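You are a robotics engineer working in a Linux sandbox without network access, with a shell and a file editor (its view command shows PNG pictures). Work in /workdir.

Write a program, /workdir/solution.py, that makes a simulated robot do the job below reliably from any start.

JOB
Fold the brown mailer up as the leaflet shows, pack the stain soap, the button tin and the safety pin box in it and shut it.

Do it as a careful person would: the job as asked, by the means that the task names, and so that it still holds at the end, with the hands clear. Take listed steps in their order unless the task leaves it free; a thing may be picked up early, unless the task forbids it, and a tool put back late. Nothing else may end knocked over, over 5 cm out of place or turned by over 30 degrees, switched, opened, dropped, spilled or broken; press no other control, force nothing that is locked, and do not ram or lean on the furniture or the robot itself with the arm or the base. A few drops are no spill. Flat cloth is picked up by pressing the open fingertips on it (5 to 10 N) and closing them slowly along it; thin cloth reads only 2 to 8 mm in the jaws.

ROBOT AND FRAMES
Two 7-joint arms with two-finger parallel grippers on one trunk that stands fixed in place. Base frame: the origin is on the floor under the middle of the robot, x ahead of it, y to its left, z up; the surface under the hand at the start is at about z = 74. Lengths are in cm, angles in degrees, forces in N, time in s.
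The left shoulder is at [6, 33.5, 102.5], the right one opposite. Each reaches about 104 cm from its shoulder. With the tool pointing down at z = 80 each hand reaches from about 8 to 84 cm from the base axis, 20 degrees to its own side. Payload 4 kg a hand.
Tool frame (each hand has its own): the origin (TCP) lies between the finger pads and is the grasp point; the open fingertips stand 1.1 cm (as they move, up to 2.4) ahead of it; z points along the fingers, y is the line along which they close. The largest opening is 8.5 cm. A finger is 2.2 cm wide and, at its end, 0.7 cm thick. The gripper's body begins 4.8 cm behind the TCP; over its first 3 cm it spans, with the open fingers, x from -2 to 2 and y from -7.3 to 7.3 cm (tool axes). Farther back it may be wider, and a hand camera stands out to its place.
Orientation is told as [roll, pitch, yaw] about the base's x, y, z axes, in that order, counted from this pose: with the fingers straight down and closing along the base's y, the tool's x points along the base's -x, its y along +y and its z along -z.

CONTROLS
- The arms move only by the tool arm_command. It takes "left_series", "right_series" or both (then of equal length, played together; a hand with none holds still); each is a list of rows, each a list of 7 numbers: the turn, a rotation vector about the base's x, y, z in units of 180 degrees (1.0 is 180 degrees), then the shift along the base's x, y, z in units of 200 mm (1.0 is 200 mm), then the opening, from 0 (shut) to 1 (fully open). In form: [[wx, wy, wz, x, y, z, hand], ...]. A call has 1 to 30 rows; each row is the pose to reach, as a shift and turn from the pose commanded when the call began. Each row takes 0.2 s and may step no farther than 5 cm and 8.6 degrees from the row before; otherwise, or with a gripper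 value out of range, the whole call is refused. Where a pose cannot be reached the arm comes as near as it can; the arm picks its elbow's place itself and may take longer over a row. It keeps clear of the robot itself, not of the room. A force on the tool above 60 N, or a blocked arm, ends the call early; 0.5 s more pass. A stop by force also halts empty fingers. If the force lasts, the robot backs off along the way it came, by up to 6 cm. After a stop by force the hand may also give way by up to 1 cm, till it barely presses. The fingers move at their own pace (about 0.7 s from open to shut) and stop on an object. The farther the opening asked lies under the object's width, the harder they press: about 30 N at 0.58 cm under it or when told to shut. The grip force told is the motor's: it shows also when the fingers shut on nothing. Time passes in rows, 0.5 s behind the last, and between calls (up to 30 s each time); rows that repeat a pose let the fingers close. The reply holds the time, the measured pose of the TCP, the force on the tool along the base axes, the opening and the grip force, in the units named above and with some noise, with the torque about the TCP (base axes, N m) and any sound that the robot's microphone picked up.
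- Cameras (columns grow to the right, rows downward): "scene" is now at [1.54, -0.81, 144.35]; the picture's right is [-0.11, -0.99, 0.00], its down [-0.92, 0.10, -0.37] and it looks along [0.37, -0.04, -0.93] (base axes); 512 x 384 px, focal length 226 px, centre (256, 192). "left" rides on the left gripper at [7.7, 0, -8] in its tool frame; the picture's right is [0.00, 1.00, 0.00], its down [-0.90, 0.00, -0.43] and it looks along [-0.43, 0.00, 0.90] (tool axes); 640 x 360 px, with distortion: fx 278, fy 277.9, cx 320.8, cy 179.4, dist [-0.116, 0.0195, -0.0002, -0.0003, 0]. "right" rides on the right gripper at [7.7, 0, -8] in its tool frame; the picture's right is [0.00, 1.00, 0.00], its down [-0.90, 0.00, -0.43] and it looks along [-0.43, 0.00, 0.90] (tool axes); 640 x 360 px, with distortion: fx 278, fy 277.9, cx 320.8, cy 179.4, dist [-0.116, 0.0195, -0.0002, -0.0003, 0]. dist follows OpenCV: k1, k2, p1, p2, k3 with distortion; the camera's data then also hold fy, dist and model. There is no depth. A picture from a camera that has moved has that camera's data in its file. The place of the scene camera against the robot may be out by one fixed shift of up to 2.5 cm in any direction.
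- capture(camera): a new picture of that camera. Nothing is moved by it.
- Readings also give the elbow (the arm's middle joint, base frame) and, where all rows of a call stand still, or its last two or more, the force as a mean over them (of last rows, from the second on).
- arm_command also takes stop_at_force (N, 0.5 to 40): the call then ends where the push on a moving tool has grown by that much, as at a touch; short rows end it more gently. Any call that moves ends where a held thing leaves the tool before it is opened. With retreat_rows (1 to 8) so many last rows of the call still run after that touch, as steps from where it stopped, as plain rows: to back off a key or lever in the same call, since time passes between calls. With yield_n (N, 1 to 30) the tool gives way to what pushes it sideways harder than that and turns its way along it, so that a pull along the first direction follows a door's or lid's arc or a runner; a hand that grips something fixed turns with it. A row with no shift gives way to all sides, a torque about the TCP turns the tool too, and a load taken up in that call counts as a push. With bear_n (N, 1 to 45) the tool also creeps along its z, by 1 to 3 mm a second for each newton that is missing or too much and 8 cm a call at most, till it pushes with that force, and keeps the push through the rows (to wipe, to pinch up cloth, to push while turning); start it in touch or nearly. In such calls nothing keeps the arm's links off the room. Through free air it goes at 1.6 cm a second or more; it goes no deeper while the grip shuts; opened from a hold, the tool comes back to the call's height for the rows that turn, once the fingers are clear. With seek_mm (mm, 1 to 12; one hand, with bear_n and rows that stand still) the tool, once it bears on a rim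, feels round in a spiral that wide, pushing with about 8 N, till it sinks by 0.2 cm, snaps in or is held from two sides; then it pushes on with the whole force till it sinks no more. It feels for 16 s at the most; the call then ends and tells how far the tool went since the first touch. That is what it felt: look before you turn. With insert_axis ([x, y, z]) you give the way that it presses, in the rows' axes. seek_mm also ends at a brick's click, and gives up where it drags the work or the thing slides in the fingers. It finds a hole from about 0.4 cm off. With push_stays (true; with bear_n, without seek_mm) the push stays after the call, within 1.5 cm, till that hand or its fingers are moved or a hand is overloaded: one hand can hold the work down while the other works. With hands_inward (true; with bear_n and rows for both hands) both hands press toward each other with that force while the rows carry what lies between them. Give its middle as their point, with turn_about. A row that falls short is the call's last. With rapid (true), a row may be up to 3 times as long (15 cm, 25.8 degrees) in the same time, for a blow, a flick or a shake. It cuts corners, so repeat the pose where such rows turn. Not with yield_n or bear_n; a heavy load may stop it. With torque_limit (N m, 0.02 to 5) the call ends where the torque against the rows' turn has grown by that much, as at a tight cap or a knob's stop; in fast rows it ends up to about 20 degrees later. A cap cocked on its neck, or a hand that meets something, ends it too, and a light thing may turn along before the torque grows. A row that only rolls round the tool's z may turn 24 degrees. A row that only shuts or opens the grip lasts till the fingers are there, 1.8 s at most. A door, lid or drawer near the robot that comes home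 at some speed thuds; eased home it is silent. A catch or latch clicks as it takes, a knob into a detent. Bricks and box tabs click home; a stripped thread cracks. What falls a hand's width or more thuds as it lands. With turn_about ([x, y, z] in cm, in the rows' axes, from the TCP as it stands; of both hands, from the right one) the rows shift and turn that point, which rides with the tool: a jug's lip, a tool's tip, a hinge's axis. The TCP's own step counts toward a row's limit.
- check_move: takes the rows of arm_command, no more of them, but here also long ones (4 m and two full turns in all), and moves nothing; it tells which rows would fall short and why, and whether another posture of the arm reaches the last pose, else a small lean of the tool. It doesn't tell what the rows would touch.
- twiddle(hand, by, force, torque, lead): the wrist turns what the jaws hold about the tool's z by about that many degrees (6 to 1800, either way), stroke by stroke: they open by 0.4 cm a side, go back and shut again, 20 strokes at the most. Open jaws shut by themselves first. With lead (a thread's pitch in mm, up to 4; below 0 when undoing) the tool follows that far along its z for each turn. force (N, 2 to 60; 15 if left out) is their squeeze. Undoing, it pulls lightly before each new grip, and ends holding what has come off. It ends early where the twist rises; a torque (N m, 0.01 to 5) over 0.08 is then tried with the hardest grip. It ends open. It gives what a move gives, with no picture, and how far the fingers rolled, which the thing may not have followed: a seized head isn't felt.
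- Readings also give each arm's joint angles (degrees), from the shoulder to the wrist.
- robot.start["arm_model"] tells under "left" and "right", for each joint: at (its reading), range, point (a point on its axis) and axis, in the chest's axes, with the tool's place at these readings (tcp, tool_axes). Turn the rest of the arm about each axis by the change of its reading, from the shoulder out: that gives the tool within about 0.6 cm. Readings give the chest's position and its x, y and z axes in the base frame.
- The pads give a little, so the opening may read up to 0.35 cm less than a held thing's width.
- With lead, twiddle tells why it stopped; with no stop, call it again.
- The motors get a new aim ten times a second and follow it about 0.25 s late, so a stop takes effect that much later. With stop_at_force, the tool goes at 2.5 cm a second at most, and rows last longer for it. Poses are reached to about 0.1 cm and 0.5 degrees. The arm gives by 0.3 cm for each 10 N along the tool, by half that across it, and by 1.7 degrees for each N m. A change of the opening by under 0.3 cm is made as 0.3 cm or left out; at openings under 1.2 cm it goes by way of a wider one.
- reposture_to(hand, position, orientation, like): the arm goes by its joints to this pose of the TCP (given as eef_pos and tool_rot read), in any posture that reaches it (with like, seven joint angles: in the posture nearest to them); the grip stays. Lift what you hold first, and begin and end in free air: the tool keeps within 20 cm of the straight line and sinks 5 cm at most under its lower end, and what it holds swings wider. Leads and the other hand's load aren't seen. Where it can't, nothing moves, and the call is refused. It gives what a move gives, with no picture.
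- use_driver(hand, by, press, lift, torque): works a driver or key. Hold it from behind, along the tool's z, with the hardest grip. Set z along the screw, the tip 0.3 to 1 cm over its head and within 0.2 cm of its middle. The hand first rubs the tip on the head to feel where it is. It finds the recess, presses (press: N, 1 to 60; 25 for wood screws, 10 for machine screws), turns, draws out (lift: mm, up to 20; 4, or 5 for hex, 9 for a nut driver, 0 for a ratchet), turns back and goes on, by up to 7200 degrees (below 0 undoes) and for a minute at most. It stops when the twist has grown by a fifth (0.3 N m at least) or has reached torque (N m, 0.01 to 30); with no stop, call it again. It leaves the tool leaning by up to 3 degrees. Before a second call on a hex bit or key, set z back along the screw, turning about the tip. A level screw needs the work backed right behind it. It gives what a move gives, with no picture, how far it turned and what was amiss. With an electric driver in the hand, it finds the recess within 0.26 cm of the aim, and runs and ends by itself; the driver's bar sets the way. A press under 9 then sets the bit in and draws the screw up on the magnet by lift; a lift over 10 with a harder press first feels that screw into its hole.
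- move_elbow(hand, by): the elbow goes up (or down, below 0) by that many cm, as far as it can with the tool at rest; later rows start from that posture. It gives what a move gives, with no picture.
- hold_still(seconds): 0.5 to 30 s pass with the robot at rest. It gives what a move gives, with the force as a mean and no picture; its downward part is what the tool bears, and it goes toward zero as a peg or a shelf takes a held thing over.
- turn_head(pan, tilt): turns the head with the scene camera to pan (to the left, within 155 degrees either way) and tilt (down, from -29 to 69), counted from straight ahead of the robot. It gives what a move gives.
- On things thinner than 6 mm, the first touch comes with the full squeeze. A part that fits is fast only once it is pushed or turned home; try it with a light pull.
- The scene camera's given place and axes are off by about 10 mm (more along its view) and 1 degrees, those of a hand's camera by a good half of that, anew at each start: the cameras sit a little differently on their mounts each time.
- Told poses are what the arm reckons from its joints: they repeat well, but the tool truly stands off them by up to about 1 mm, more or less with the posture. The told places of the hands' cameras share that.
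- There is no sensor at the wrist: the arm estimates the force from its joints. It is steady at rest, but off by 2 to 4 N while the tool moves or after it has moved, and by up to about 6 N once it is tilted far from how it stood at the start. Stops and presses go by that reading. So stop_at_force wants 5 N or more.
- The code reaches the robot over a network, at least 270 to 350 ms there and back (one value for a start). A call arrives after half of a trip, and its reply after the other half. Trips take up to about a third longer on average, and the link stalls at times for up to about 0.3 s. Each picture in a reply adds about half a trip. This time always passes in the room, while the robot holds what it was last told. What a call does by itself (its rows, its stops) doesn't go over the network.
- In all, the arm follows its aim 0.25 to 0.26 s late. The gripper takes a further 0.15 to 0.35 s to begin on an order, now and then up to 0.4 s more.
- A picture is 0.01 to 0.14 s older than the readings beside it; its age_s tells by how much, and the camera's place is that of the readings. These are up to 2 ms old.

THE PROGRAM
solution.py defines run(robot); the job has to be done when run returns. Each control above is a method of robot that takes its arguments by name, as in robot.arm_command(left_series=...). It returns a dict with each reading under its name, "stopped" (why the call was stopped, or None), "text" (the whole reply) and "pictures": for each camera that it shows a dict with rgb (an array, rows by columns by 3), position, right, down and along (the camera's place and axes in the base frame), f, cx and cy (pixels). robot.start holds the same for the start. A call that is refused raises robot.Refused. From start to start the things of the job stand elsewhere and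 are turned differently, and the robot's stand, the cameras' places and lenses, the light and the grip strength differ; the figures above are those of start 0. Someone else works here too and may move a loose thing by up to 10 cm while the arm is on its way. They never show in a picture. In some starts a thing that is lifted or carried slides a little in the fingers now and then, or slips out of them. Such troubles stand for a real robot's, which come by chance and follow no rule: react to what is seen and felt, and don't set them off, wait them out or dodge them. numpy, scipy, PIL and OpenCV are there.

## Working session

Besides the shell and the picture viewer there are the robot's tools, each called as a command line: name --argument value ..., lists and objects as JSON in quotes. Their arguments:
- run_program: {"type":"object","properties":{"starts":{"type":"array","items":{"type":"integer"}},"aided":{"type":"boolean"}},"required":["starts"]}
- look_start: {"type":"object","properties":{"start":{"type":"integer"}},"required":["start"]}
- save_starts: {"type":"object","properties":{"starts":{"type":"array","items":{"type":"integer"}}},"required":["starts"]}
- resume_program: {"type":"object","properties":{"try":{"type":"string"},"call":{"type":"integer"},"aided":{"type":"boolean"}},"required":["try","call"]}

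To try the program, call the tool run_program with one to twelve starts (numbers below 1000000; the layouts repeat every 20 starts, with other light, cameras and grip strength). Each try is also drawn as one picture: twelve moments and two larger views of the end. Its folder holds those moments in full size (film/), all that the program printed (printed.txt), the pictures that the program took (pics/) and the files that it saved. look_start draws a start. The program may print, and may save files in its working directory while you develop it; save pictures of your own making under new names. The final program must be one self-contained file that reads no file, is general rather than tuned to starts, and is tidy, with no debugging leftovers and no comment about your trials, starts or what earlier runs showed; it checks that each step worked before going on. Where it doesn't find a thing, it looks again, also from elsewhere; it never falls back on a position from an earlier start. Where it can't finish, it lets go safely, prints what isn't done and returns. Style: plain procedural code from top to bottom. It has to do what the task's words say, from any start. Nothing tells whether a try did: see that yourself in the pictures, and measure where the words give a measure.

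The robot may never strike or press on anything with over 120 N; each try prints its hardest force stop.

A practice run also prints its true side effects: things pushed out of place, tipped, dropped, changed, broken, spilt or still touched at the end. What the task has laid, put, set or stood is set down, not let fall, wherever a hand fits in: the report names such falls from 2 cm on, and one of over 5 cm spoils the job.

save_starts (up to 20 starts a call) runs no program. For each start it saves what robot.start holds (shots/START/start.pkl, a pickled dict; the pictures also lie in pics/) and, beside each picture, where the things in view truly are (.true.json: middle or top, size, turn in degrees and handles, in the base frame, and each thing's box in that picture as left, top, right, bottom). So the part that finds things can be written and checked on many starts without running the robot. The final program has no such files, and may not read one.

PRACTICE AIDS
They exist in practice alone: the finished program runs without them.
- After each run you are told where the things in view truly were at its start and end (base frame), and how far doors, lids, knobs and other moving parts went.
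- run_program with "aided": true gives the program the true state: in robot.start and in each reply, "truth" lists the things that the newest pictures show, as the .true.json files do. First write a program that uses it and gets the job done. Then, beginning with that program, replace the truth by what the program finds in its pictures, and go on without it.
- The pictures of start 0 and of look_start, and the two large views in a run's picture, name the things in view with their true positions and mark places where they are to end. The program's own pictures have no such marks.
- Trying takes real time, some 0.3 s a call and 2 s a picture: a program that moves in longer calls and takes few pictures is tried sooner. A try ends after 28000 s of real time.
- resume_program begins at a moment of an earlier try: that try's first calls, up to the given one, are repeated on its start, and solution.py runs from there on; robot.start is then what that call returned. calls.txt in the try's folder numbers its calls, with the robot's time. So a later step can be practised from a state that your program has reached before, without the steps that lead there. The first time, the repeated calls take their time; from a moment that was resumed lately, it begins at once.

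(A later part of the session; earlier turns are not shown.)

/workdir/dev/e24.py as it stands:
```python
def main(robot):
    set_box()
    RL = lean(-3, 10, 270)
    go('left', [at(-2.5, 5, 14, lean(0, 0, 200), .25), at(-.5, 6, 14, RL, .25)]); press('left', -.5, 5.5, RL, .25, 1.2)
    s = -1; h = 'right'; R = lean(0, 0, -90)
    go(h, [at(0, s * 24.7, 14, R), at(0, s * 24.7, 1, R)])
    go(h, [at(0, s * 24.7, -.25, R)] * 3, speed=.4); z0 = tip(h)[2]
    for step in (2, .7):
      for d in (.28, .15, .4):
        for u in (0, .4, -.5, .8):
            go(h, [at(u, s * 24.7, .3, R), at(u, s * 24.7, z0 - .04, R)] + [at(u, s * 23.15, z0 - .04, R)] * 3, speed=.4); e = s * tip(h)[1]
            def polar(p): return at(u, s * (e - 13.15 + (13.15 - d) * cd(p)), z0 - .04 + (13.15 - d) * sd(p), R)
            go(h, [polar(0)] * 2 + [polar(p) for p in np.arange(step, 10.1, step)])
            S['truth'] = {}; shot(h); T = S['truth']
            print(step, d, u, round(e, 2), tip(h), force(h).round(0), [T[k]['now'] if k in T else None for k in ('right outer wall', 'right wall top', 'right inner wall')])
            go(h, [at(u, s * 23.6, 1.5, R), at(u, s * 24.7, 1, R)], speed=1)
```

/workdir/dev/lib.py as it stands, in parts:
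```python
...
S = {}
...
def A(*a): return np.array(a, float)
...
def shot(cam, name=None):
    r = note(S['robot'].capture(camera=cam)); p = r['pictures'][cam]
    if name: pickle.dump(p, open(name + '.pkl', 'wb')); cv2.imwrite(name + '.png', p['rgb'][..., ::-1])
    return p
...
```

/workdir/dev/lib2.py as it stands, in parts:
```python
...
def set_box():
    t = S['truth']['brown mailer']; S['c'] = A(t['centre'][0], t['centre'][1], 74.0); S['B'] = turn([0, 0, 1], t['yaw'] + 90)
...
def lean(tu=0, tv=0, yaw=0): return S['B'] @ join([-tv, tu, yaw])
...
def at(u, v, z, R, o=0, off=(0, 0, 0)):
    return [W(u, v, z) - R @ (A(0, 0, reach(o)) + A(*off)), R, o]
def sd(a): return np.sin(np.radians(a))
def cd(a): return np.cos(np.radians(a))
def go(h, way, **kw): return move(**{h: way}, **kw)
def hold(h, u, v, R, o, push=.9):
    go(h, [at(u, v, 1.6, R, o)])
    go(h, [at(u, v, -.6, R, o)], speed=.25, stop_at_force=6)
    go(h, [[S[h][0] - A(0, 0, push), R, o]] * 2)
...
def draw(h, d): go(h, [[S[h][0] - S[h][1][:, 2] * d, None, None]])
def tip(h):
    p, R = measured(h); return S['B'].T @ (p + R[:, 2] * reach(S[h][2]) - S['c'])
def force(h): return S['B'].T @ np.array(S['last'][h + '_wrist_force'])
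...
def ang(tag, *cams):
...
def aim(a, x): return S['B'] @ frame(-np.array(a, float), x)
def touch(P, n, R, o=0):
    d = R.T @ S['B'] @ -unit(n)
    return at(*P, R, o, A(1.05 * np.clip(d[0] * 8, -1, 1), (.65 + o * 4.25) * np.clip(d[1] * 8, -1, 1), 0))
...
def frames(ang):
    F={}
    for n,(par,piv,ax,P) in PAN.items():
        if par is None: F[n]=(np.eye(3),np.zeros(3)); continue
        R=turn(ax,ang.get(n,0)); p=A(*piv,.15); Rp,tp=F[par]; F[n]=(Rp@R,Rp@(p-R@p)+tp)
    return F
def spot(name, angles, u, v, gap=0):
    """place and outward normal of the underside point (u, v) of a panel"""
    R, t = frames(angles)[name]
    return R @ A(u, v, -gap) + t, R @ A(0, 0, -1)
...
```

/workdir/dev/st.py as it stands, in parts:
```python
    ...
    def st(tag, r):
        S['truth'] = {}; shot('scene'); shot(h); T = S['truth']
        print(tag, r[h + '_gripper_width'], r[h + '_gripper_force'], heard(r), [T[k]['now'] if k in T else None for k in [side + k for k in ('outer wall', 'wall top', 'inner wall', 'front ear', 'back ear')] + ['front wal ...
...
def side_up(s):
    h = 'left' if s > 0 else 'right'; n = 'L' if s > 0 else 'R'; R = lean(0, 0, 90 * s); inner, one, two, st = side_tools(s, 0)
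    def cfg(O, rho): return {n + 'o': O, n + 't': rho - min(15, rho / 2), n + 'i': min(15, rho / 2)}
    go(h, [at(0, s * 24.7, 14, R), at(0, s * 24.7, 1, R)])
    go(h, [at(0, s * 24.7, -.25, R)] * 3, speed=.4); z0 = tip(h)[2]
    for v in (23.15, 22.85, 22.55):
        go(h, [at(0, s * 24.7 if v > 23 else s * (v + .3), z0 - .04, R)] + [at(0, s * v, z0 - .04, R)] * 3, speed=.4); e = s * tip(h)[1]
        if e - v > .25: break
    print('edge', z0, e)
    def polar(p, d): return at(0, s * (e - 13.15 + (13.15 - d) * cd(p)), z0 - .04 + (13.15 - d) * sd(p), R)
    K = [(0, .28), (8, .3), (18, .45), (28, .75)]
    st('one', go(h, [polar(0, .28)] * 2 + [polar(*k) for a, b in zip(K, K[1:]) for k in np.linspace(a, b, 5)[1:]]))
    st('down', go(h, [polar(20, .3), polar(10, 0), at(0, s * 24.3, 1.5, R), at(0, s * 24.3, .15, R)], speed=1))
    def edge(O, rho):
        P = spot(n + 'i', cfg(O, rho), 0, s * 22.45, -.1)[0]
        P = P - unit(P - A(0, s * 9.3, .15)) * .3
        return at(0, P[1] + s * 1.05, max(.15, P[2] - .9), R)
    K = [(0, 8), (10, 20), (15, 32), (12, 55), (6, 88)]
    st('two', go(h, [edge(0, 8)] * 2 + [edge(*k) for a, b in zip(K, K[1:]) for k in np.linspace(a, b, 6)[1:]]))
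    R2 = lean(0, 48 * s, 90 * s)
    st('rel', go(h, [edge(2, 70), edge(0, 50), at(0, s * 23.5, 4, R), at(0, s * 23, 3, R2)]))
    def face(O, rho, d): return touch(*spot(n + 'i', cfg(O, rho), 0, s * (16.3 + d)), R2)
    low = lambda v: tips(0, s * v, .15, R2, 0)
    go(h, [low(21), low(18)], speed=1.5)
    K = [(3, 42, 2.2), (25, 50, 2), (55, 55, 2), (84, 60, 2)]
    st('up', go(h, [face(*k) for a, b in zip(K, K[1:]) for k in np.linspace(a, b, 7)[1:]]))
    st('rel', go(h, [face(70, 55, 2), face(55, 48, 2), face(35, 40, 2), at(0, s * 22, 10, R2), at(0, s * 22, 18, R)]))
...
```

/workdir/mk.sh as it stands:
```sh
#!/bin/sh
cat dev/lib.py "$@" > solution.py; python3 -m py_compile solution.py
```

```bash
cd /workdir && python3 - <<'EOF'
s=open('dev/e24.py').read()
a=s.index("    for step in (2, .7):")
s=s[:a]+'''    for step, d in ((2, .3), (.7, .3), (2, .2), (2, .4)):
        for u in (0, .4, -.5):
            go(h, [at(u, s * 24.7, .3, R), at(u, s * 24.7, z0 - .04, R)] + [at(u, s * 23.15, z0 - .04, R)] * 3, speed=.4); e = s * tip(h)[1]
            def polar(p): return at(u, s * (e - 13.15 + (13.15 - d) * cd(p)), z0 - .04 + (13.15 - d) * sd(p), R)
            out = []; p0 = 0
            for p1 in ((14, 18, 22) if d < .35 else (14, 18)):
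                go(h, [polar(p0)] * 2 + [polar(p) for p in np.linspace(p0, p1, int((p1 - p0) / step) + 1)[1:]]); p0 = p1
                S['truth'] = {}; shot(h); T = S['truth']; out += [[T[k]['now'] if k in T else None for k in ('right outer wall', 'right wall top', 'right inner wall')], force(h)[1].round()]
            go(h, [polar(10), at(u, s * 23.6, 1.5, R), at(u, s * 24.7, 1, R)], speed=1)
            S['truth'] = {}; shot(h); T = S['truth']; out += [[T[k]['now'] if k in T else None for k in ('right outer wall', 'right wall top', 'right inner wall')]]
            print(step, d, u, round(e, 2), *out)
'''
open('dev/e24.py','w').write(s)
EOF
./mk.sh dev/lib2.py dev/st.py dev/e24.py
```

```text
(no output)
```

resume_program --try "021_start15" --call 94 --aided true

```text
start 15: the program ran to its end; ended at 396 s after 107 calls; force stops 0; side effects: kit box is still touched; picture: runs/046_start15/film.png
truly, at the start (base frame, cm): brown mailer middle [37.6, 12.8, 74.1], turned -92.0 degrees; stain soap middle [50.4, -28.5, 75.7], turned -97.0 degrees; brown mailer inside top [38.0, 12.8, 74.3], turned -92.0 degrees; button tin middle [41.5, -26.8, 75.7], turned -101.0 degrees; safety pin box middle [58.7, -30.2, 75.7], turned -106.0 degrees; brown mailer back wall middle [46.4, 12.6, 74.1], turned to -0.0 degrees (shut 90.0, open 0.0); brown mailer right back ear middle [46.0, 1.1, 74.1], turned to 0.0 degrees (shut 90.0, open 0.0); brown mailer right outer wall middle [37.3, 0.3, 74.1], turned to -0.0 degrees (shut 90.0, open 0.0); brown mailer lid middle [55.1, 12.4, 74.1], turned to -0.0 degrees (shut 90.0, open 0.0); brown mailer right lid wing middle [54.8, 1.8, 74.1], turned to 0.0 degrees (shut 90.0, open 0.0); goods board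 middle [50.4, -28.5, 74.4], turned -101.0 degrees; brown mailer right wall top middle [37.2, -3.2, 74.1], turned to 0.0 degrees (shut 90.0, open 0.0); brown mailer right inner wall middle [37.1, -6.6, 74.1], turned to 0.0 degrees (shut 90.0, open 0.0); brown mailer left back ear middle [46.6, 24.1, 74.1], turned to 0.0 degrees (shut 90.0, open 0.0); brown mailer front wall middle [28.8, 13.1, 74.1], turned to 0.0 degrees (shut 90.0, open 0.0); brown mailer right front ear middle [28.6, 1.6, 74.1], turned to -0.0 degrees (shut 90.0, open 0.0)
truly, at the end (base frame, cm): brown mailer middle [43.2, 13.3, 74.1], turned -90.0 degrees; stain soap middle [50.4, -28.5, 75.7], turned -97.0 degrees; brown mailer inside top [43.6, 13.3, 74.3], turned -90.0 degrees; button tin middle [41.5, -26.8, 75.7], turned -101.0 degrees; safety pin box middle [58.7, -30.2, 75.7], turned -106.0 degrees; brown mailer left front ear middle [38.7, 22.8, 77.9], turned to 78.4 degrees (shut 90.0, open 0.0); brown mailer right inner wall middle [43.2, -6.1, 74.2], turned to 0.8 degrees (shut 90.0, open 0.0); brown mailer left back ear middle [48.0, 23.0, 77.9], turned to 73.7 degrees (shut 90.0, open 0.0); brown mailer front wall middle [36.4, 13.3, 77.0], turned to 67.2 degrees (shut 90.0, open 0.0); brown mailer left outer wall middle [43.3, 25.8, 74.2], turned to 0.1 degrees (shut 90.0, open 0.0); brown mailer right wall top middle [43.2, -2.7, 74.2], turned to 0.6 degrees (shut 90.0, open 0.0); brown mailer back wall middle [50.2, 13.3, 77.0], turned to 65.1 degrees (shut 90.0, open 0.0); brown mailer left wall top middle [43.3, 29.3, 74.2], turned to -0.0 degrees (shut 90.0, open 0.0); brown mailer right outer wall middle [43.2, 0.8, 74.1], turned to -0.0 degrees (shut 90.0, open 0.0);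 brown mailer left inner wall middle [43.3, 32.7, 74.2], turned to -0.0 degrees (shut 90.0, open 0.0); brown mailer right front ear middle [38.7, 3.7, 77.9], turned to 76.1 degrees (shut 90.0, open 0.0)
truly, parts that move: brown mailer back wall turns from 90 (shut) to 0 (open) degrees: -0 at the start, -0 to 65.2 on the way, 65.1 at the end; brown mailer right back ear turns from 90 (shut) to 0 (open) degrees: 0 at the start, 0 to 77.6 on the way, 77.5 at the end; brown mailer right outer wall turns from 90 (shut) to 0 (open) degrees: -0 at the start, -0 to 13.2 on the way, -0 at the end; brown mailer lid turns from 90 (shut) to 0 (open) degrees: -0 at the start, -3.3 to -0 on the way, -3.3 at the end; brown mailer right lid wing turns from 90 (shut) to 0 (open) degrees: 0 at the start, 0 to 0 on the way, 0 at the end; brown mailer right wall top turns from 90 (shut) to 0 (open) degrees: 0 at the start, -0.5 to 11.2 on the way, 0.6 at the end; brown mailer right inner wall turns from 90 (shut) to 0 (open) degrees: 0 at the start, -0.6 to 10.5 on the way, 0.8 at the end; brown mailer left back ear turns from 90 (shut) to 0 (open) degrees: 0 at the start, 0 to 73.8 on the way, 73.7 at the end
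2 0.3 0 23.55 [6.4, 7.1, 6.6] -6.0 [0.3, -0.3, -0.3] -1.0 [0.3, -0.3, -0.2] -0.0 [0.3, -0.3, -0.2]
2 0.3 0.4 23.56 [5.7, 8.1, 7.6] -5.0 [8.3, 9.5, 8.9] -6.0 [0.5, -0.5, -0.5] -2.0 [0.5, -0.5, -0.5]
2 0.3 -0.5 23.55 [5.9, 7.5, 7.0] -6.0 [0.4, 0.0, 0.2] -2.0 [0.4, 0.0, 0.2] -2.0 [0.4, 0.0, 0.2]
0.7 0.3 0 23.56 [7.4, 6.7, 6.2] -5.0 [9.3, 8.9, 8.2] -5.0 [11.4, 11.0, 10.2] -5.0 [-0.0, 0.7, 0.8]
0.7 0.3 0.4 23.55 [6.4, 7.9, 7.4] -5.0 [9.3, 9.2, 8.6] -4.0 [12.2, 10.6, 9.8] -4.0 [-0.0, 0.7, 0.8]
0.7 0.3 -0.5 23.51 [6.8, 7.8, 7.3] -5.0 [8.7, 9.9, 9.3] -5.0 [11.5, 11.2, 10.5] -6.0 [-0.0, 0.6, 0.8]
2 0.2 0 23.52 [8.3, 6.2, 5.6] -4.0 [10.3, 8.3, 7.6] -3.0 [12.6, 10.1, 9.3] -4.0 [-0.0, 0.7, 0.8]
2 0.2 0.4 23.54 [7.6, 6.8, 6.2] -4.0 [10.6, 8.2, 7.5] -5.0 [13.2, 9.9, 9.1] -4.0 [-0.0, 0.7, 0.8]
2 0.2 -0.5 23.51 [7.7, 6.7, 6.2] -6.0 [10.5, 8.2, 7.5] -3.0 [13.1, 9.8, 9.0] -4.0 [-0.0, 0.7, 0.9]
2 0.4 0 23.52 [5.5, 8.9, 8.4] -5.0 [7.8, 10.8, 10.2] -6.0 [-0.0, 0.7, 0.8]
2 0.4 0.4 23.53 [5.3, 9.1, 8.6] -4.0 [7.6, 10.8, 10.3] -5.0 [0.0, 0.7, 0.8]
2 0.4 -0.5 23.49 [4.5, 10.0, 9.6] -6.0 [7.6, 11.1, 10.5] -7.0 [-0.0, 0.6, 0.8]
```

```bash
cd /workdir
python3 - <<'EOF'
s=open('dev/st.py').read()
s=s.replace("""    K = [(0, .28), (8, .3), (18, .45), (28, .75)]
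    st('one', go(h, [polar(0, .28)] * 2 + [polar(*k) for a, b in zip(K, K[1:]) for k in np.linspace(a, b, 5)[1:]]))
""","""    go(h, [polar(0, .3)] * 2 + [polar(p, .3) for p in range(1, 12)] + [polar(11, .3), polar(9, .15), polar(6, 0), polar(3, -.5), polar(2, -1), polar(0, -1)])
    K = [(0, .28), (10, .3), (19, .42), (28, .72)]
    st('one', go(h, [polar(0, -.3)] + [polar(0, .28)] * 3 + [polar(*k) for a, b in zip(K, K[1:]) for k in np.linspace(a, b, 9)[1:]]))
""")
open('dev/st.py','w').write(s)
EOF
./mk.sh dev/lib2.py dev/st.py dev/e21.py
```

```text
(no output)
```

resume_program --try "021_start15" --call 94 --aided true

```text
start 15: the program ran to its end; ended at 464 s after 149 calls; force stops 0; side effects: none; picture: runs/047_start15/film.png
truly, at the start (base frame, cm): brown mailer middle [37.6, 12.8, 74.1], turned -92.0 degrees; stain soap middle [50.4, -28.5, 75.7], turned -97.0 degrees; brown mailer inside top [38.0, 12.8, 74.3], turned -92.0 degrees; button tin middle [41.5, -26.8, 75.7], turned -101.0 degrees; safety pin box middle [58.7, -30.2, 75.7], turned -106.0 degrees; brown mailer back wall middle [46.4, 12.6, 74.1], turned to -0.0 degrees (shut 90.0, open 0.0); brown mailer right back ear middle [46.0, 1.1, 74.1], turned to 0.0 degrees (shut 90.0, open 0.0); brown mailer right outer wall middle [37.3, 0.3, 74.1], turned to -0.0 degrees (shut 90.0, open 0.0); brown mailer lid middle [55.1, 12.4, 74.1], turned to -0.0 degrees (shut 90.0, open 0.0); brown mailer right lid wing middle [54.8, 1.8, 74.1], turned to 0.0 degrees (shut 90.0, open 0.0); goods board middle [50.4, -28.5, 74.4], turned -101.0 degrees; brown mailer right wall top middle [37.2, -3.2, 74.1], turned to 0.0 degrees (shut 90.0, open 0.0); brown mailer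 right inner wall middle [37.1, -6.6, 74.1], turned to 0.0 degrees (shut 90.0, open 0.0); brown mailer left back ear middle [46.6, 24.1, 74.1], turned to 0.0 degrees (shut 90.0, open 0.0); brown mailer front wall middle [28.8, 13.1, 74.1], turned to 0.0 degrees (shut 90.0, open 0.0); brown mailer right front ear middle [28.6, 1.6, 74.1], turned to -0.0 degrees (shut 90.0, open 0.0)
truly, at the end (base frame, cm): brown mailer middle [43.1, 13.8, 74.1], turned -90.0 degrees; stain soap middle [50.4, -28.5, 75.7], turned -97.0 degrees; brown mailer inside top [43.5, 13.8, 74.3], turned -90.0 degrees; button tin middle [41.5, -26.8, 75.7], turned -101.0 degrees; safety pin box middle [58.7, -30.2, 75.7], turned -106.0 degrees; brown mailer left wall top middle [43.1, 22.8, 80.5], turned to 90.2 degrees (shut 90.0, open 0.0); brown mailer left lid wing middle [49.4, 24.3, 86.0], turned to -0.2 degrees (shut 90.0, open 0.0); brown mailer left inner wall middle [43.1, 22.5, 77.4], turned to 89.1 degrees (shut 90.0, open 0.0); brown mailer left outer wall middle [43.1, 23.2, 77.3], turned to 89.6 degrees (shut 90.0, open 0.0); brown mailer left front ear middle [39.9, 22.8, 77.2], turned to 89.5 degrees (shut 90.0, open 0.0); brown mailer left back ear middle [46.3, 22.8, 77.2], turned to 89.5 degrees (shut 90.0, open 0.0); brown mailer lid middle [49.4, 13.8, 85.9], turned to -4.0 degrees (shut 90.0, open 0.0); brown mailer front wall middle [37.4, 13.8, 77.3], turned to 89.2 degrees (shut 90.0, open 0.0); brown mailer back wall middle [48.8, 13.8, 77.3], turned to 89.1 degrees (shut 90.0, open 0.0); brown mailer right lid wing middle [49.4, 3.3, 86.0], turned to 0.0 degrees (shut 90.0, open 0.0); brown mailer tuck flap middle [50.1, 13.8, 94.2], turned to -1.0 degrees (shut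 90.0, open 0.0)
truly, parts that move: brown mailer back wall turns from 90 (shut) to 0 (open) degrees: -0 at the start, -0 to 89.1 on the way, 89.1 at the end; brown mailer right back ear turns from 90 (shut) to 0 (open) degrees: 0 at the start, 0 to 91.1 on the way, 89.5 at the end; brown mailer right outer wall turns from 90 (shut) to 0 (open) degrees: -0 at the start, -0 to 90.5 on the way, 89.6 at the end; brown mailer lid turns from 90 (shut) to 0 (open) degrees: -0 at the start, -4.2 to -0 on the way, -4 at the end; brown mailer right lid wing turns from 90 (shut) to 0 (open) degrees: 0 at the start, 0 to 0 on the way, 0 at the end; brown mailer right wall top turns from 90 (shut) to 0 (open) degrees: 0 at the start, 0 to 98 on the way, 85.7 at the end; brown mailer right inner wall turns from 90 (shut) to 0 (open) degrees: 0 at the start, 0 to 109.4 on the way, 93.6 at the end; brown mailer left back ear turns from 90 (shut) to 0 (open) degrees: 0 at the start, 0 to 90 on the way, 89.5 at the end
] [0.   7.33 9.13] [1. 2. 1.]
rel 0.0 27.5 [] [40.1, None, 1.4, 78.6, 73.8, 67.1, 62.6] [ 0.01 22.02 18.04] [ 0. -1.  0.]
free: F=67 B=63 LID=-3 Lt=41 Li=1 Rfe=76 Rbe=77 Ro=38 Rt=40 Ri=1 box[0.2 0.1 0.1] y-90.0 tilt0 | L[ 0.02 21.98 17.99] F[ 0. -1.  1.] R[-0.97 -5.79 14.93] F[ 1. -0. -4.]
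touch: F=68 B=63 LID=-3 Lfe=78 Lbe=73 Lo=40 Lt=41 Li=1 Rt=40 Ri=1 box[0.  0.  0.1] y-90.0 tilt0 | L[0.11 9.82 6.43] F[ 1. -1.  7.] R[  0.01 -19.98  20.06] F[ 3. -0. -1.]
stop: F=89 B=88 LID=-4 Lfe=85 Lbe=81 Lo=33 Lt=41 Li=1 Ri=1 box[0.  0.  0.2] y-90.0 tilt0 | L[0.11 9.1  4.97] F[-0. -2.  9.] R[  0.01 -19.98  20.07] F[ 2. -0. -1.]
eased 2.31: F=85 B=83 LID=-4 Lfe=85 Lbe=81 Lo=33 Lt=41 Li=1 Ri=1 box[0.  0.  0.1] y-90.0 tilt0 | L[0.13 9.13 5.3 ] F[-1. -2.  6.] R[  0.01 -19.98  20.06] F[ 2. -0. -1.]
by 7.1 0.1 [] [30.2, 39.9, 1.2, None, None, 85.1, 83.6] [ -0.05 -20.87   6.06] [ 2. -1. -0.]
65 7.13 1.1 [] [79.6, 69.8, 6.0, 87.9, 87.6, None, None] [  0.02 -10.64   6.08] [2. 0. 2.]
(90, 140, 4.5, 2.2) 3.96 1.0 [] [90.0, 94.4, 41.0, 89.6, 89.6, None, None] [-0.06 -7.56  2.96] [1. 0. 1.]
shut 0.92 21.6 [] [89.9, 70.7, 109.4, 89.5, 89.5, None, None] [ 0.09 -9.05  1.38] [ 1. -3. -2.]
open 3.04 0.0 [] [89.7, 77.1, 102.1, 89.5, 89.5, None, None] [-0.03 -7.92  1.39] [ 2. -3. -1.]
press 0.0 24.2 ['heard: click, click'] [90.5, 84.5, 94.8, 91.1, 91.1, 83.7, 83.6] [-1.47 -8.77  6.62] [-1. -6. 18.]
up 0.0 24.6 [] [89.5, 85.7, 93.6, 89.5, 89.5, 86.9, 85.4] [-1.53 -8.9   9.03] [ 2. -1. -0.]
held: F=87 B=86 LID=-4 T=-1 Rfe=90 Rbe=90 Ro=90 Rt=86 Ri=94 box[-0.1  0.   0.2] y-90.0 tilt0 | L[ 0.03  8.58 18.09] F[ 0. -1.  2.] R[ 0.03 -8.98  2.  ] F[-0.  1. -1.]
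by 7.0 0.0 [] [29.2, 40.7, 1.2, None, None, 87.1, 85.8] [-0.45 20.91  6.05] [-1. -0.  0.]
65 7.0 0.8 [] [74.0, 80.4, 8.0, None, 87.3, None, None] [-0.49 10.62  6.01] [0. 1. 1.]
(90, 140, 4.5, 2.2) 3.8 2.4 [] [90.4, 99.1, 40.2, None, 90.0, 87.3, None] [-0.47  7.59  2.89] [-0. -0.  3.]
shut 0.92 24.5 [] [90.0, 71.0, 109.2, None, 89.6, 87.2, None] [-0.46  8.99  1.31] [ 0. -1. -1.]
open 3.04 0.8 [] [90.1, 78.8, 100.4, None, 89.7, 87.3, None] [-0.54  7.95  1.4 ] [-0.  2. -1.]
press 0.0 23.8 ['heard: click, click'] [90.3, 91.3, 89.1, None, 89.8, 89.1, 89.0] [-1.36  8.78  6.55] [-3.  0. 28.]
up 0.0 25.1 [] [89.6, 90.2, 89.1, None, None, 89.2, 89.1] [-1.51  8.84  8.99] [-0. -1. -2.]
end: F=89 B=89 LID=-4 T=-1 Lo=90 Lt=90 Li=89 Ro=90 Rt=86 box[ 0.  -0.1  0.1] y-90.0 tilt0 | L[-1.51  8.84  8.99] F[-0. -1. -2.] R[ -2.99 -19.97  16.  ] F[-0. -0. -3.]
```

```bash
cd /workdir && cat runs/047_start15/printed.txt | cut -c1-130 | head -14; tail -3 runs/047_start15/calls.txt
```

```text
edge -0.019992780574483504 23.53149687083957
one 0.0 24.0 [] [11.5, 19.6, 14.8, 76.2, 77.6, 67.2, 65.2] [ -0.1  -21.56   5.78] [ 1. -5. -1.]
down 0.0 27.4 [] [-0.0, 6.4, 0.9, 76.2, None, 67.2, 65.2] [ -0.03 -24.33   0.12] [ 1. -2.  0.]
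two 0.0 23.7 [] [6.7, 78.6, 12.0, 76.2, 77.6, 67.2, 65.2] [ -0.08 -16.29   6.45] [ 2. -4. -1.]
rel 0.0 27.3 [] [0.6, 39.8, 1.2, 76.2, None, 67.2, 65.2] [ -0.01 -22.94   3.08] [ 4. -1.  1.]
up 0.0 23.7 [] [81.9, 57.0, 3.7, 85.8, 85.5, 67.1, 64.4] [-0.06 -7.35  9.07] [ 3. -2.  1.]
rel 0.0 27.7 [] [None, None, 1.4, 76.3, None, 67.1, 64.4] [  0.02 -21.99  18.02] [ 1. -2. -2.]
edge 0.010003609715496964 23.674875127234724
one 0.0 24.2 [] [11.0, 20.7, 15.0, 78.3, None, 67.1, 63.7] [-0.02 21.63  5.83] [4. 4. 0.]
down 0.0 27.0 [] [0.0, 7.0, 0.9, 78.3, None, 67.1, 63.7] [ 0.   24.31  0.11] [ 1. -1.  2.]
two 0.0 24.1 [] [7.0, 80.0, 11.6, 78.3, 73.5, 67.1, 63.7] [-0.01 16.22  6.44] [-2.  2.  0.]
rel 0.0 26.9 [] [0.7, 40.7, 1.3, 78.3, None, 67.1, 63.7] [ 0.04 23.02  3.19] [-0. -3.  5.]
up 0.0 24.1 [] [82.0, 58.0, 3.5, 85.9, 85.3, 67.1, 62.6] [0.   7.33 9.13] [1. 2. 1.]
rel 0.0 27.5 [] [40.1, None, 1.4, 78.6, 73.8, 67.1, 62.6] [ 0.01 22.02 18.04] [ 0. -1.  0.]
241 462.5 s capture
242 462.9 s capture
243 463.4 s capture
```

```bash
cd /workdir
cat >> dev/st.py <<'EOF'
def front_hold(s):
    h = 'left' if s > 0 else 'right'; R = lean(0, 8 * s, 270 * s)
    go(h, [at(-5.75, s * 4, 12, R, .3), at(-5.75, s * 4, 3.2, R, .3)]); return go(h, [at(-5.75, s * 4, 3.2, R, 0)] * 5)
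def front_free(s):
    h = 'left' if s > 0 else 'right'
    go(h, [[None, None, .3]] * 4); draw(h, 9)
def tuck_pose(T, L, o, out=0):
    R, t = frames(dict(B=89, L=L, T=T))['T']
    return at(*(R @ A(26.5, -5.6 - out, .15) + t), aim([0, -1, 0], R @ A(1, 0, 0)), o)
def tuck_fold():
    go('right', [at(0, -22, 22, lean(0, -45, -90), .4), tuck_pose(-1, -4, .4, 10), tuck_pose(-1, -4, .4)]); ang('on', 'scene', 'right')
    st('pinch', 'right', go('right', [tuck_pose(-1, -4, 0)] * 5))
    for a, b in ((0, 40), (40, 90), (90, 120), (120, 142)):
        st(b, 'right', go('right', [tuck_pose(T, -4, 0) for T in np.linspace(a, b, 8)] + [tuck_pose(b, -4, 0)]))
    go('right', [tuck_pose(T, -4, 0) for T in np.linspace(142, 72, 10)])
    go('right', [tuck_pose(72, -4, .25)] * 4 + [tuck_pose(72, -4, .25, 12)]); ang('off', 'scene', 'right')
def wing(s):
    h = 'left' if s > 0 else 'right'; nm = 'Lw' if s > 0 else 'Rw'; R = lean(-5, 48 * s, 125 * s)
    def pt(E, gap=0): return touch(*spot(nm, {'B': 89, 'L': np.interp(E, [0, 25, 90, 147], [-4, 8, -3, -12]), nm: E}, 15.25, s * 11.6, gap), R)
    go(h, [at(9.5, s * 21, 17, R), at(9.5, s * 17, 11, R), pt(0, 2)])
    for a, b in ((0, 28), (28, 70), (70, 147)):
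        go(h, [pt(E) for E in np.arange(a, b + 1, 7)] + [pt(b)]); ang(f'{nm} {b}', 'scene', h)
    go(h, [pt(E) for E in range(140, 59, -20)] + [at(2, s * 17, 11, R), at(2, s * 21, 17, R)]); ang('rel', 'scene', h)
EOF
cat > dev/e25.py <<'EOF'
def main(robot):
    shot('scene'); shot('left'); set_box()
    go('left', [at(-3, 8, 14, lean(0, 0, 270), .3)])
    front_hold(1); ang('held', 'scene')
    tuck_fold()
    go('right', [at(4, -22, 22, lean(0, -48, -110), 0)])
    wing(-1)
    front_free(1); go('left', [at(-3, 20, 18, lean(0, 20, 180), 0)])
    shot('scene'); shot('right'); set_box()
    go('right', [at(-5, -16, 16, lean(0, -8, -200), .3)])
    front_hold(-1); wing(1); front_free(-1); ang('end', 'scene', 'left', 'right')
EOF
./mk.sh dev/lib2.py dev/st.py dev/e25.py
```

```text
(no output)
```

resume_program --try "047_start15" --call 243 --aided true

```text
start 15: the program ran to its end; ended at 547 s after 51 calls; force stops 0; side effects: kit box front is still touched; picture: runs/048_start15/film.png
truly, at the start (base frame, cm): brown mailer middle [37.6, 12.8, 74.1], turned -92.0 degrees; stain soap middle [50.4, -28.5, 75.7], turned -97.0 degrees; brown mailer inside top [38.0, 12.8, 74.3], turned -92.0 degrees; button tin middle [41.5, -26.8, 75.7], turned -101.0 degrees; safety pin box middle [58.7, -30.2, 75.7], turned -106.0 degrees; brown mailer back wall middle [46.4, 12.6, 74.1], turned to -0.0 degrees (shut 90.0, open 0.0); brown mailer right back ear middle [46.0, 1.1, 74.1], turned to 0.0 degrees (shut 90.0, open 0.0); brown mailer right outer wall middle [37.3, 0.3, 74.1], turned to -0.0 degrees (shut 90.0, open 0.0); brown mailer lid middle [55.1, 12.4, 74.1], turned to -0.0 degrees (shut 90.0, open 0.0); brown mailer right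 lid wing middle [54.8, 1.8, 74.1], turned to 0.0 degrees (shut 90.0, open 0.0); goods board middle [50.4, -28.5, 74.4], turned -101.0 degrees; brown mailer right wall top middle [37.2, -3.2, 74.1], turned to 0.0 degrees (shut 90.0, open 0.0); brown mailer right inner wall middle [37.1, -6.6, 74.1], turned to 0.0 degrees (shut 90.0, open 0.0); brown mailer left back ear middle [46.6, 24.1, 74.1], turned to 0.0 degrees (shut 90.0, open 0.0); brown mailer front wall middle [28.8, 13.1, 74.1], turned to 0.0 degrees (shut 90.0, open 0.0); brown mailer right front ear middle [28.6, 1.6, 74.1], turned to -0.0 degrees (shut 90.0, open 0.0)
truly, at the end (base frame, cm): brown mailer middle [43.0, 13.1, 74.2], turned -98.0 degrees; stain soap middle [50.4, -28.5, 75.7], turned -97.0 degrees; brown mailer inside top [43.4, 13.0, 74.3], turned -98.0 degrees; button tin middle [41.5, -26.8, 75.7], turned -101.0 degrees; safety pin box middle [58.7, -30.2, 75.7], turned -106.0 degrees; brown mailer front wall middle [37.4, 13.8, 77.3], turned to 90.2 degrees (shut 90.0, open 0.0); brown mailer right front ear middle [38.7, 4.6, 77.2], turned to 89.5 degrees (shut 90.0, open 0.0); brown mailer right wall top middle [41.8, 4.1, 80.5], turned to 85.7 degrees (shut 90.0, open 0.0); brown mailer right inner wall middle [41.8, 4.5, 77.4], turned to 93.6 degrees (shut 90.0, open 0.0); brown mailer right outer wall middle [41.7, 3.8, 77.3], turned to 89.6 degrees (shut 90.0, open 0.0); brown mailer back wall middle [48.6, 12.3, 77.3], turned to 89.7 degrees (shut 90.0, open 0.0); brown mailer lid middle [49.1, 12.3, 85.9], turned to -4.3 degrees (shut 90.0, open 0.0); brown mailer left inner wall middle [44.1, 21.7, 77.4], turned to 89.2 degrees (shut 90.0, open 0.0); brown mailer left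 wall top middle [44.2, 22.0, 80.5], turned to 90.1 degrees (shut 90.0, open 0.0); brown mailer left outer wall middle [44.2, 22.4, 77.3], turned to 89.6 degrees (shut 90.0, open 0.0); brown mailer left lid wing middle [50.5, 22.7, 86.0], turned to -0.2 degrees (shut 90.0, open 0.0)
truly, parts that move: brown mailer back wall turns from 90 (shut) to 0 (open) degrees: -0 at the start, -0 to 91.2 on the way, 89.7 at the end; brown mailer right back ear turns from 90 (shut) to 0 (open) degrees: 0 at the start, 0 to 91.1 on the way, 89.5 at the end; brown mailer right outer wall turns from 90 (shut) to 0 (open) degrees: -0 at the start, -0 to 90.5 on the way, 89.6 at the end; brown mailer lid turns from 90 (shut) to 0 (open) degrees: -0 at the start, -5.4 to 9.4 on the way, -4.3 at the end; brown mailer right lid wing turns from 90 (shut) to 0 (open) degrees: 0 at the start, -21.3 to 143.3 on the way, 77.6 at the end; brown mailer right wall top turns from 90 (shut) to 0 (open) degrees: 0 at the start, 0 to 98 on the way, 85.7 at the end; brown mailer right inner wall turns from 90 (shut) to 0 (open) degrees: 0 at the start, 0 to 109.4 on the way, 93.6 at the end; brown mailer left back ear turns from 90 (shut) to 0 (open) degrees: 0 at the start, 0 to 90 on the way, 89.5 at the end
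box[0.  0.  0.2] y-90.0 tilt0 | L[-5.69  4.05  3.23] F[ 0. -2.  0.] R[ 3.1  -5.64 17.69] F[4. 3. 1.]
120 w0.26 f28.7 []: F=90 B=89 LID=-4 T=120 Lbe=90 Lo=90 Lt=90 Li=89 Ro=90 Rt=86 Ri=94 Rw=-8 box[0.  0.1 0.2] y-90.0 tilt0 | L[-5.66  4.07  3.23] F[ 1. -1.  2.] R[ 3.42 -5.64 15.87] F[1. 2. 0.]
SHORT right 0.7 8.0 [-31.0, 125.9, -102.4, 107.6, 72.1, 30.8, 175.5] ['right hand out of reach, approached as far as the arm can: row 7 (row 7: joint 2, 7 at its end (1 is at the shoulder); short by 0.5 cm and 4.0 degrees)']
142 w0.33 f29.0 []: F=90 B=88 LID=-2 T=133 Lbe=90 Lo=90 Lt=90 Li=89 Ro=90 Rt=86 Ri=94 Rw=-21 box[0.  0.  0.2] y-90.0 tilt0 | L[-5.65  4.03  3.26] F[ 2. -2.  2.] R[ 3.79 -5.57 15.24] F[ 2.  0. -0.]
SHORT right 0.7 7.7 [-32.4, 110.4, -91.6, 110.7, 52.2, 16.3, 115.0] []
SHORT right 0.7 7.6 [-48.8, 115.9, -97.3, 111.6, 46.0, 35.8, 121.2] []
off: F=90 B=90 LID=-2 Lbe=90 Lo=90 Lt=90 Li=89 Ro=90 Rt=86 Ri=94 Rw=-8 box[-0.1  0.   0.2] y-90.0 tilt0 | L[-5.73  4.04  3.23] F[-0.  1. -1.] R[  2.99 -17.58  19.32] F[ 4.  2. -0.]
SHORT right 0.7 7.4 [-44.5, 52.6, -78.1, 106.5, 8.2, 39.6, 40.0] []
SHORT right 0.7 7.7 [-21.3, 60.8, -59.2, 104.5, 8.1, 15.9, 29.9] []
SHORT right 0.7 7.7 [-21.4, 58.3, -59.3, 112.5, 7.4, 9.1, 28.6] []
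Rw 28: F=90 B=91 LID=9 T=62 Lbe=90 Lo=90 Lt=90 Li=89 Ro=90 Rt=86 Ri=94 Rw=18 box[-0.2  0.   0.2] y-90.0 tilt1 | L[-5.84  4.1   3.22] F[-3. -0.  0.] R[  4.71 -11.08  10.65] F[ 8. -2. -1.]
SHORT right 0.6 7.7 [-19.7, 58.4, -58.0, 116.8, 7.3, 3.4, 28.1] []
Rw 70: F=90 B=91 LID=9 T=62 Lo=90 Lt=90 Ro=90 Rt=86 Ri=94 Rw=58 box[-0.2  0.   0.2] y-90.0 tilt0 | L[-5.79  4.05  3.22] F[-3. -1.  1.] R[  2.24 -10.35   9.41] F[ 4. -2. -1.]
SHORT right 0.7 7.7 [-12.2, 57.1, -56.3, 112.1, 5.1, 3.7, 25.4] []
Rw 147: F=90 B=90 LID=-5 T=63 Lo=90 Lt=90 Rbe=90 Ro=90 Rt=86 Ri=94 Rw=143 box[0.  0.1 0.2] y-89.0 tilt0 | L[-5.66  4.06  3.23] F[ 1. -0.  0.] R[ 3.03 -5.72 10.26] F[ 1. -1. -1.]
SHORT right 0.7 7.7 [-43.1, 52.1, -72.3, 118.3, 6.9, 22.2, 30.5] []
rel: F=90 B=90 LID=-5 Lo=90 Lt=90 Li=89 Rbe=90 Ro=90 Rt=86 Ri=94 Rw=78 box[-0.1  0.   0.2] y-90.0 tilt0 | L[-5.71  4.02  3.23] F[-0. -1.  1.] R[  1.55 -20.85  17.52] F[ 2. -1. -2.]
SHORT right 0.7 7.7 [23.7, 22.9, -21.5, 103.8, 3.0, 48.6, -72.8] []
SHORT right 0.7 7.7 [50.6, 41.6, -1.4, 96.2, -5.6, 35.9, -145.0] []
SHORT right 0.7 7.7 [50.7, 41.5, -1.3, 96.2, -5.5, 35.8, -145.0] []
STOP stopped in row 5 (left hand): the arm was blocked (upper arm on something outside); the commanded pose is now the measured one
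```

```bash
cd /workdir && cat runs/048_start15/printed.txt | sed -E 's/ [LR](fe|be|o|t|i)=[0-9-]+//g' | cut -c1-210; tail -1 runs/048_start15/calls.txt
```

```text
held: F=90 B=89 LID=-4 box[-0.1  0.   0.2] y-90.0 tilt0 | L[-5.74  4.02  3.23] F[-1. -1.  5.] R[ -3.   -19.88  16.01] F[ 0.  0. -2.]
on: F=90 B=89 LID=-4 T=-1 box[-0.1  0.   0.2] y-90.0 tilt0 | L[-5.74  4.04  3.23] F[-0. -3.  1.] R[ 7.11 -5.63 20.94] F[ 4. -1. -1.]
pinch w0.26 f28.2 []: F=90 B=89 LID=-5 T=-0 box[-0.1  0.   0.1] y-90.0 tilt0 | L[-5.73  4.04  3.23] F[-0. -2.  1.] R[ 7.11 -5.65 20.94] F[ 5. -1.  0.]
40 w0.33 f29.2 []: F=90 B=89 LID=-3 T=38 box[0.  0.  0.2] y-90.0 tilt0 | L[-5.64  4.04  3.24] F[ 1. -2.  0.] R[ 4.61 -5.62 20.38] F[3. 2. 2.]
90 w0.26 f28.9 []: F=90 B=89 LID=-4 T=90 box[0.  0.  0.2] y-90.0 tilt0 | L[-5.69  4.05  3.23] F[ 0. -2.  0.] R[ 3.1  -5.64 17.69] F[4. 3. 1.]
120 w0.26 f28.7 []: F=90 B=89 LID=-4 T=120 Rw=-8 box[0.  0.1 0.2] y-90.0 tilt0 | L[-5.66  4.07  3.23] F[ 1. -1.  2.] R[ 3.42 -5.64 15.87] F[1. 2. 0.]
SHORT right 0.7 8.0 [-31.0, 125.9, -102.4, 107.6, 72.1, 30.8, 175.5] ['right hand out of reach, approached as far as the arm can: row 7 (row 7: joint 2, 7 at its end (1 is at the shoulder); short by 0.5 cm and 
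142 w0.33 f29.0 []: F=90 B=88 LID=-2 T=133 Rw=-21 box[0.  0.  0.2] y-90.0 tilt0 | L[-5.65  4.03  3.26] F[ 2. -2.  2.] R[ 3.79 -5.57 15.24] F[ 2.  0. -0.]
SHORT right 0.7 7.7 [-32.4, 110.4, -91.6, 110.7, 52.2, 16.3, 115.0] []
SHORT right 0.7 7.6 [-48.8, 115.9, -97.3, 111.6, 46.0, 35.8, 121.2] []
off: F=90 B=90 LID=-2 Rw=-8 box[-0.1  0.   0.2] y-90.0 tilt0 | L[-5.73  4.04  3.23] F[-0.  1. -1.] R[  2.99 -17.58  19.32] F[ 4.  2. -0.]
SHORT right 0.7 7.4 [-44.5, 52.6, -78.1, 106.5, 8.2, 39.6, 40.0] []
SHORT right 0.7 7.7 [-21.3, 60.8, -59.2, 104.5, 8.1, 15.9, 29.9] []
SHORT right 0.7 7.7 [-21.4, 58.3, -59.3, 112.5, 7.4, 9.1, 28.6] []
Rw 28: F=90 B=91 LID=9 T=62 Rw=18 box[-0.2  0.   0.2] y-90.0 tilt1 | L[-5.84  4.1   3.22] F[-3. -0.  0.] R[  4.71 -11.08  10.65] F[ 8. -2. -1.]
SHORT right 0.6 7.7 [-19.7, 58.4, -58.0, 116.8, 7.3, 3.4, 28.1] []
Rw 70: F=90 B=91 LID=9 T=62 Rw=58 box[-0.2  0.   0.2] y-90.0 tilt0 | L[-5.79  4.05  3.22] F[-3. -1.  1.] R[  2.24 -10.35   9.41] F[ 4. -2. -1.]
SHORT right 0.7 7.7 [-12.2, 57.1, -56.3, 112.1, 5.1, 3.7, 25.4] []
Rw 147: F=90 B=90 LID=-5 T=63 Rw=143 box[0.  0.1 0.2] y-89.0 tilt0 | L[-5.66  4.06  3.23] F[ 1. -0.  0.] R[ 3.03 -5.72 10.26] F[ 1. -1. -1.]
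SHORT right 0.7 7.7 [-43.1, 52.1, -72.3, 118.3, 6.9, 22.2, 30.5] []
rel: F=90 B=90 LID=-5 Rw=78 box[-0.1  0.   0.2] y-90.0 tilt0 | L[-5.71  4.02  3.23] F[-0. -1.  1.] R[  1.55 -20.85  17.52] F[ 2. -1. -2.]
SHORT right 0.7 7.7 [23.7, 22.9, -21.5, 103.8, 3.0, 48.6, -72.8] []
SHORT right 0.7 7.7 [50.6, 41.6, -1.4, 96.2, -5.6, 35.9, -145.0] []
SHORT right 0.7 7.7 [50.7, 41.5, -1.3, 96.2, -5.5, 35.8, -145.0] []
STOP stopped in row 5 (left hand): the arm was blocked (upper arm on something outside); the commanded pose is now the measured one
294 546.4 s arm_command
```

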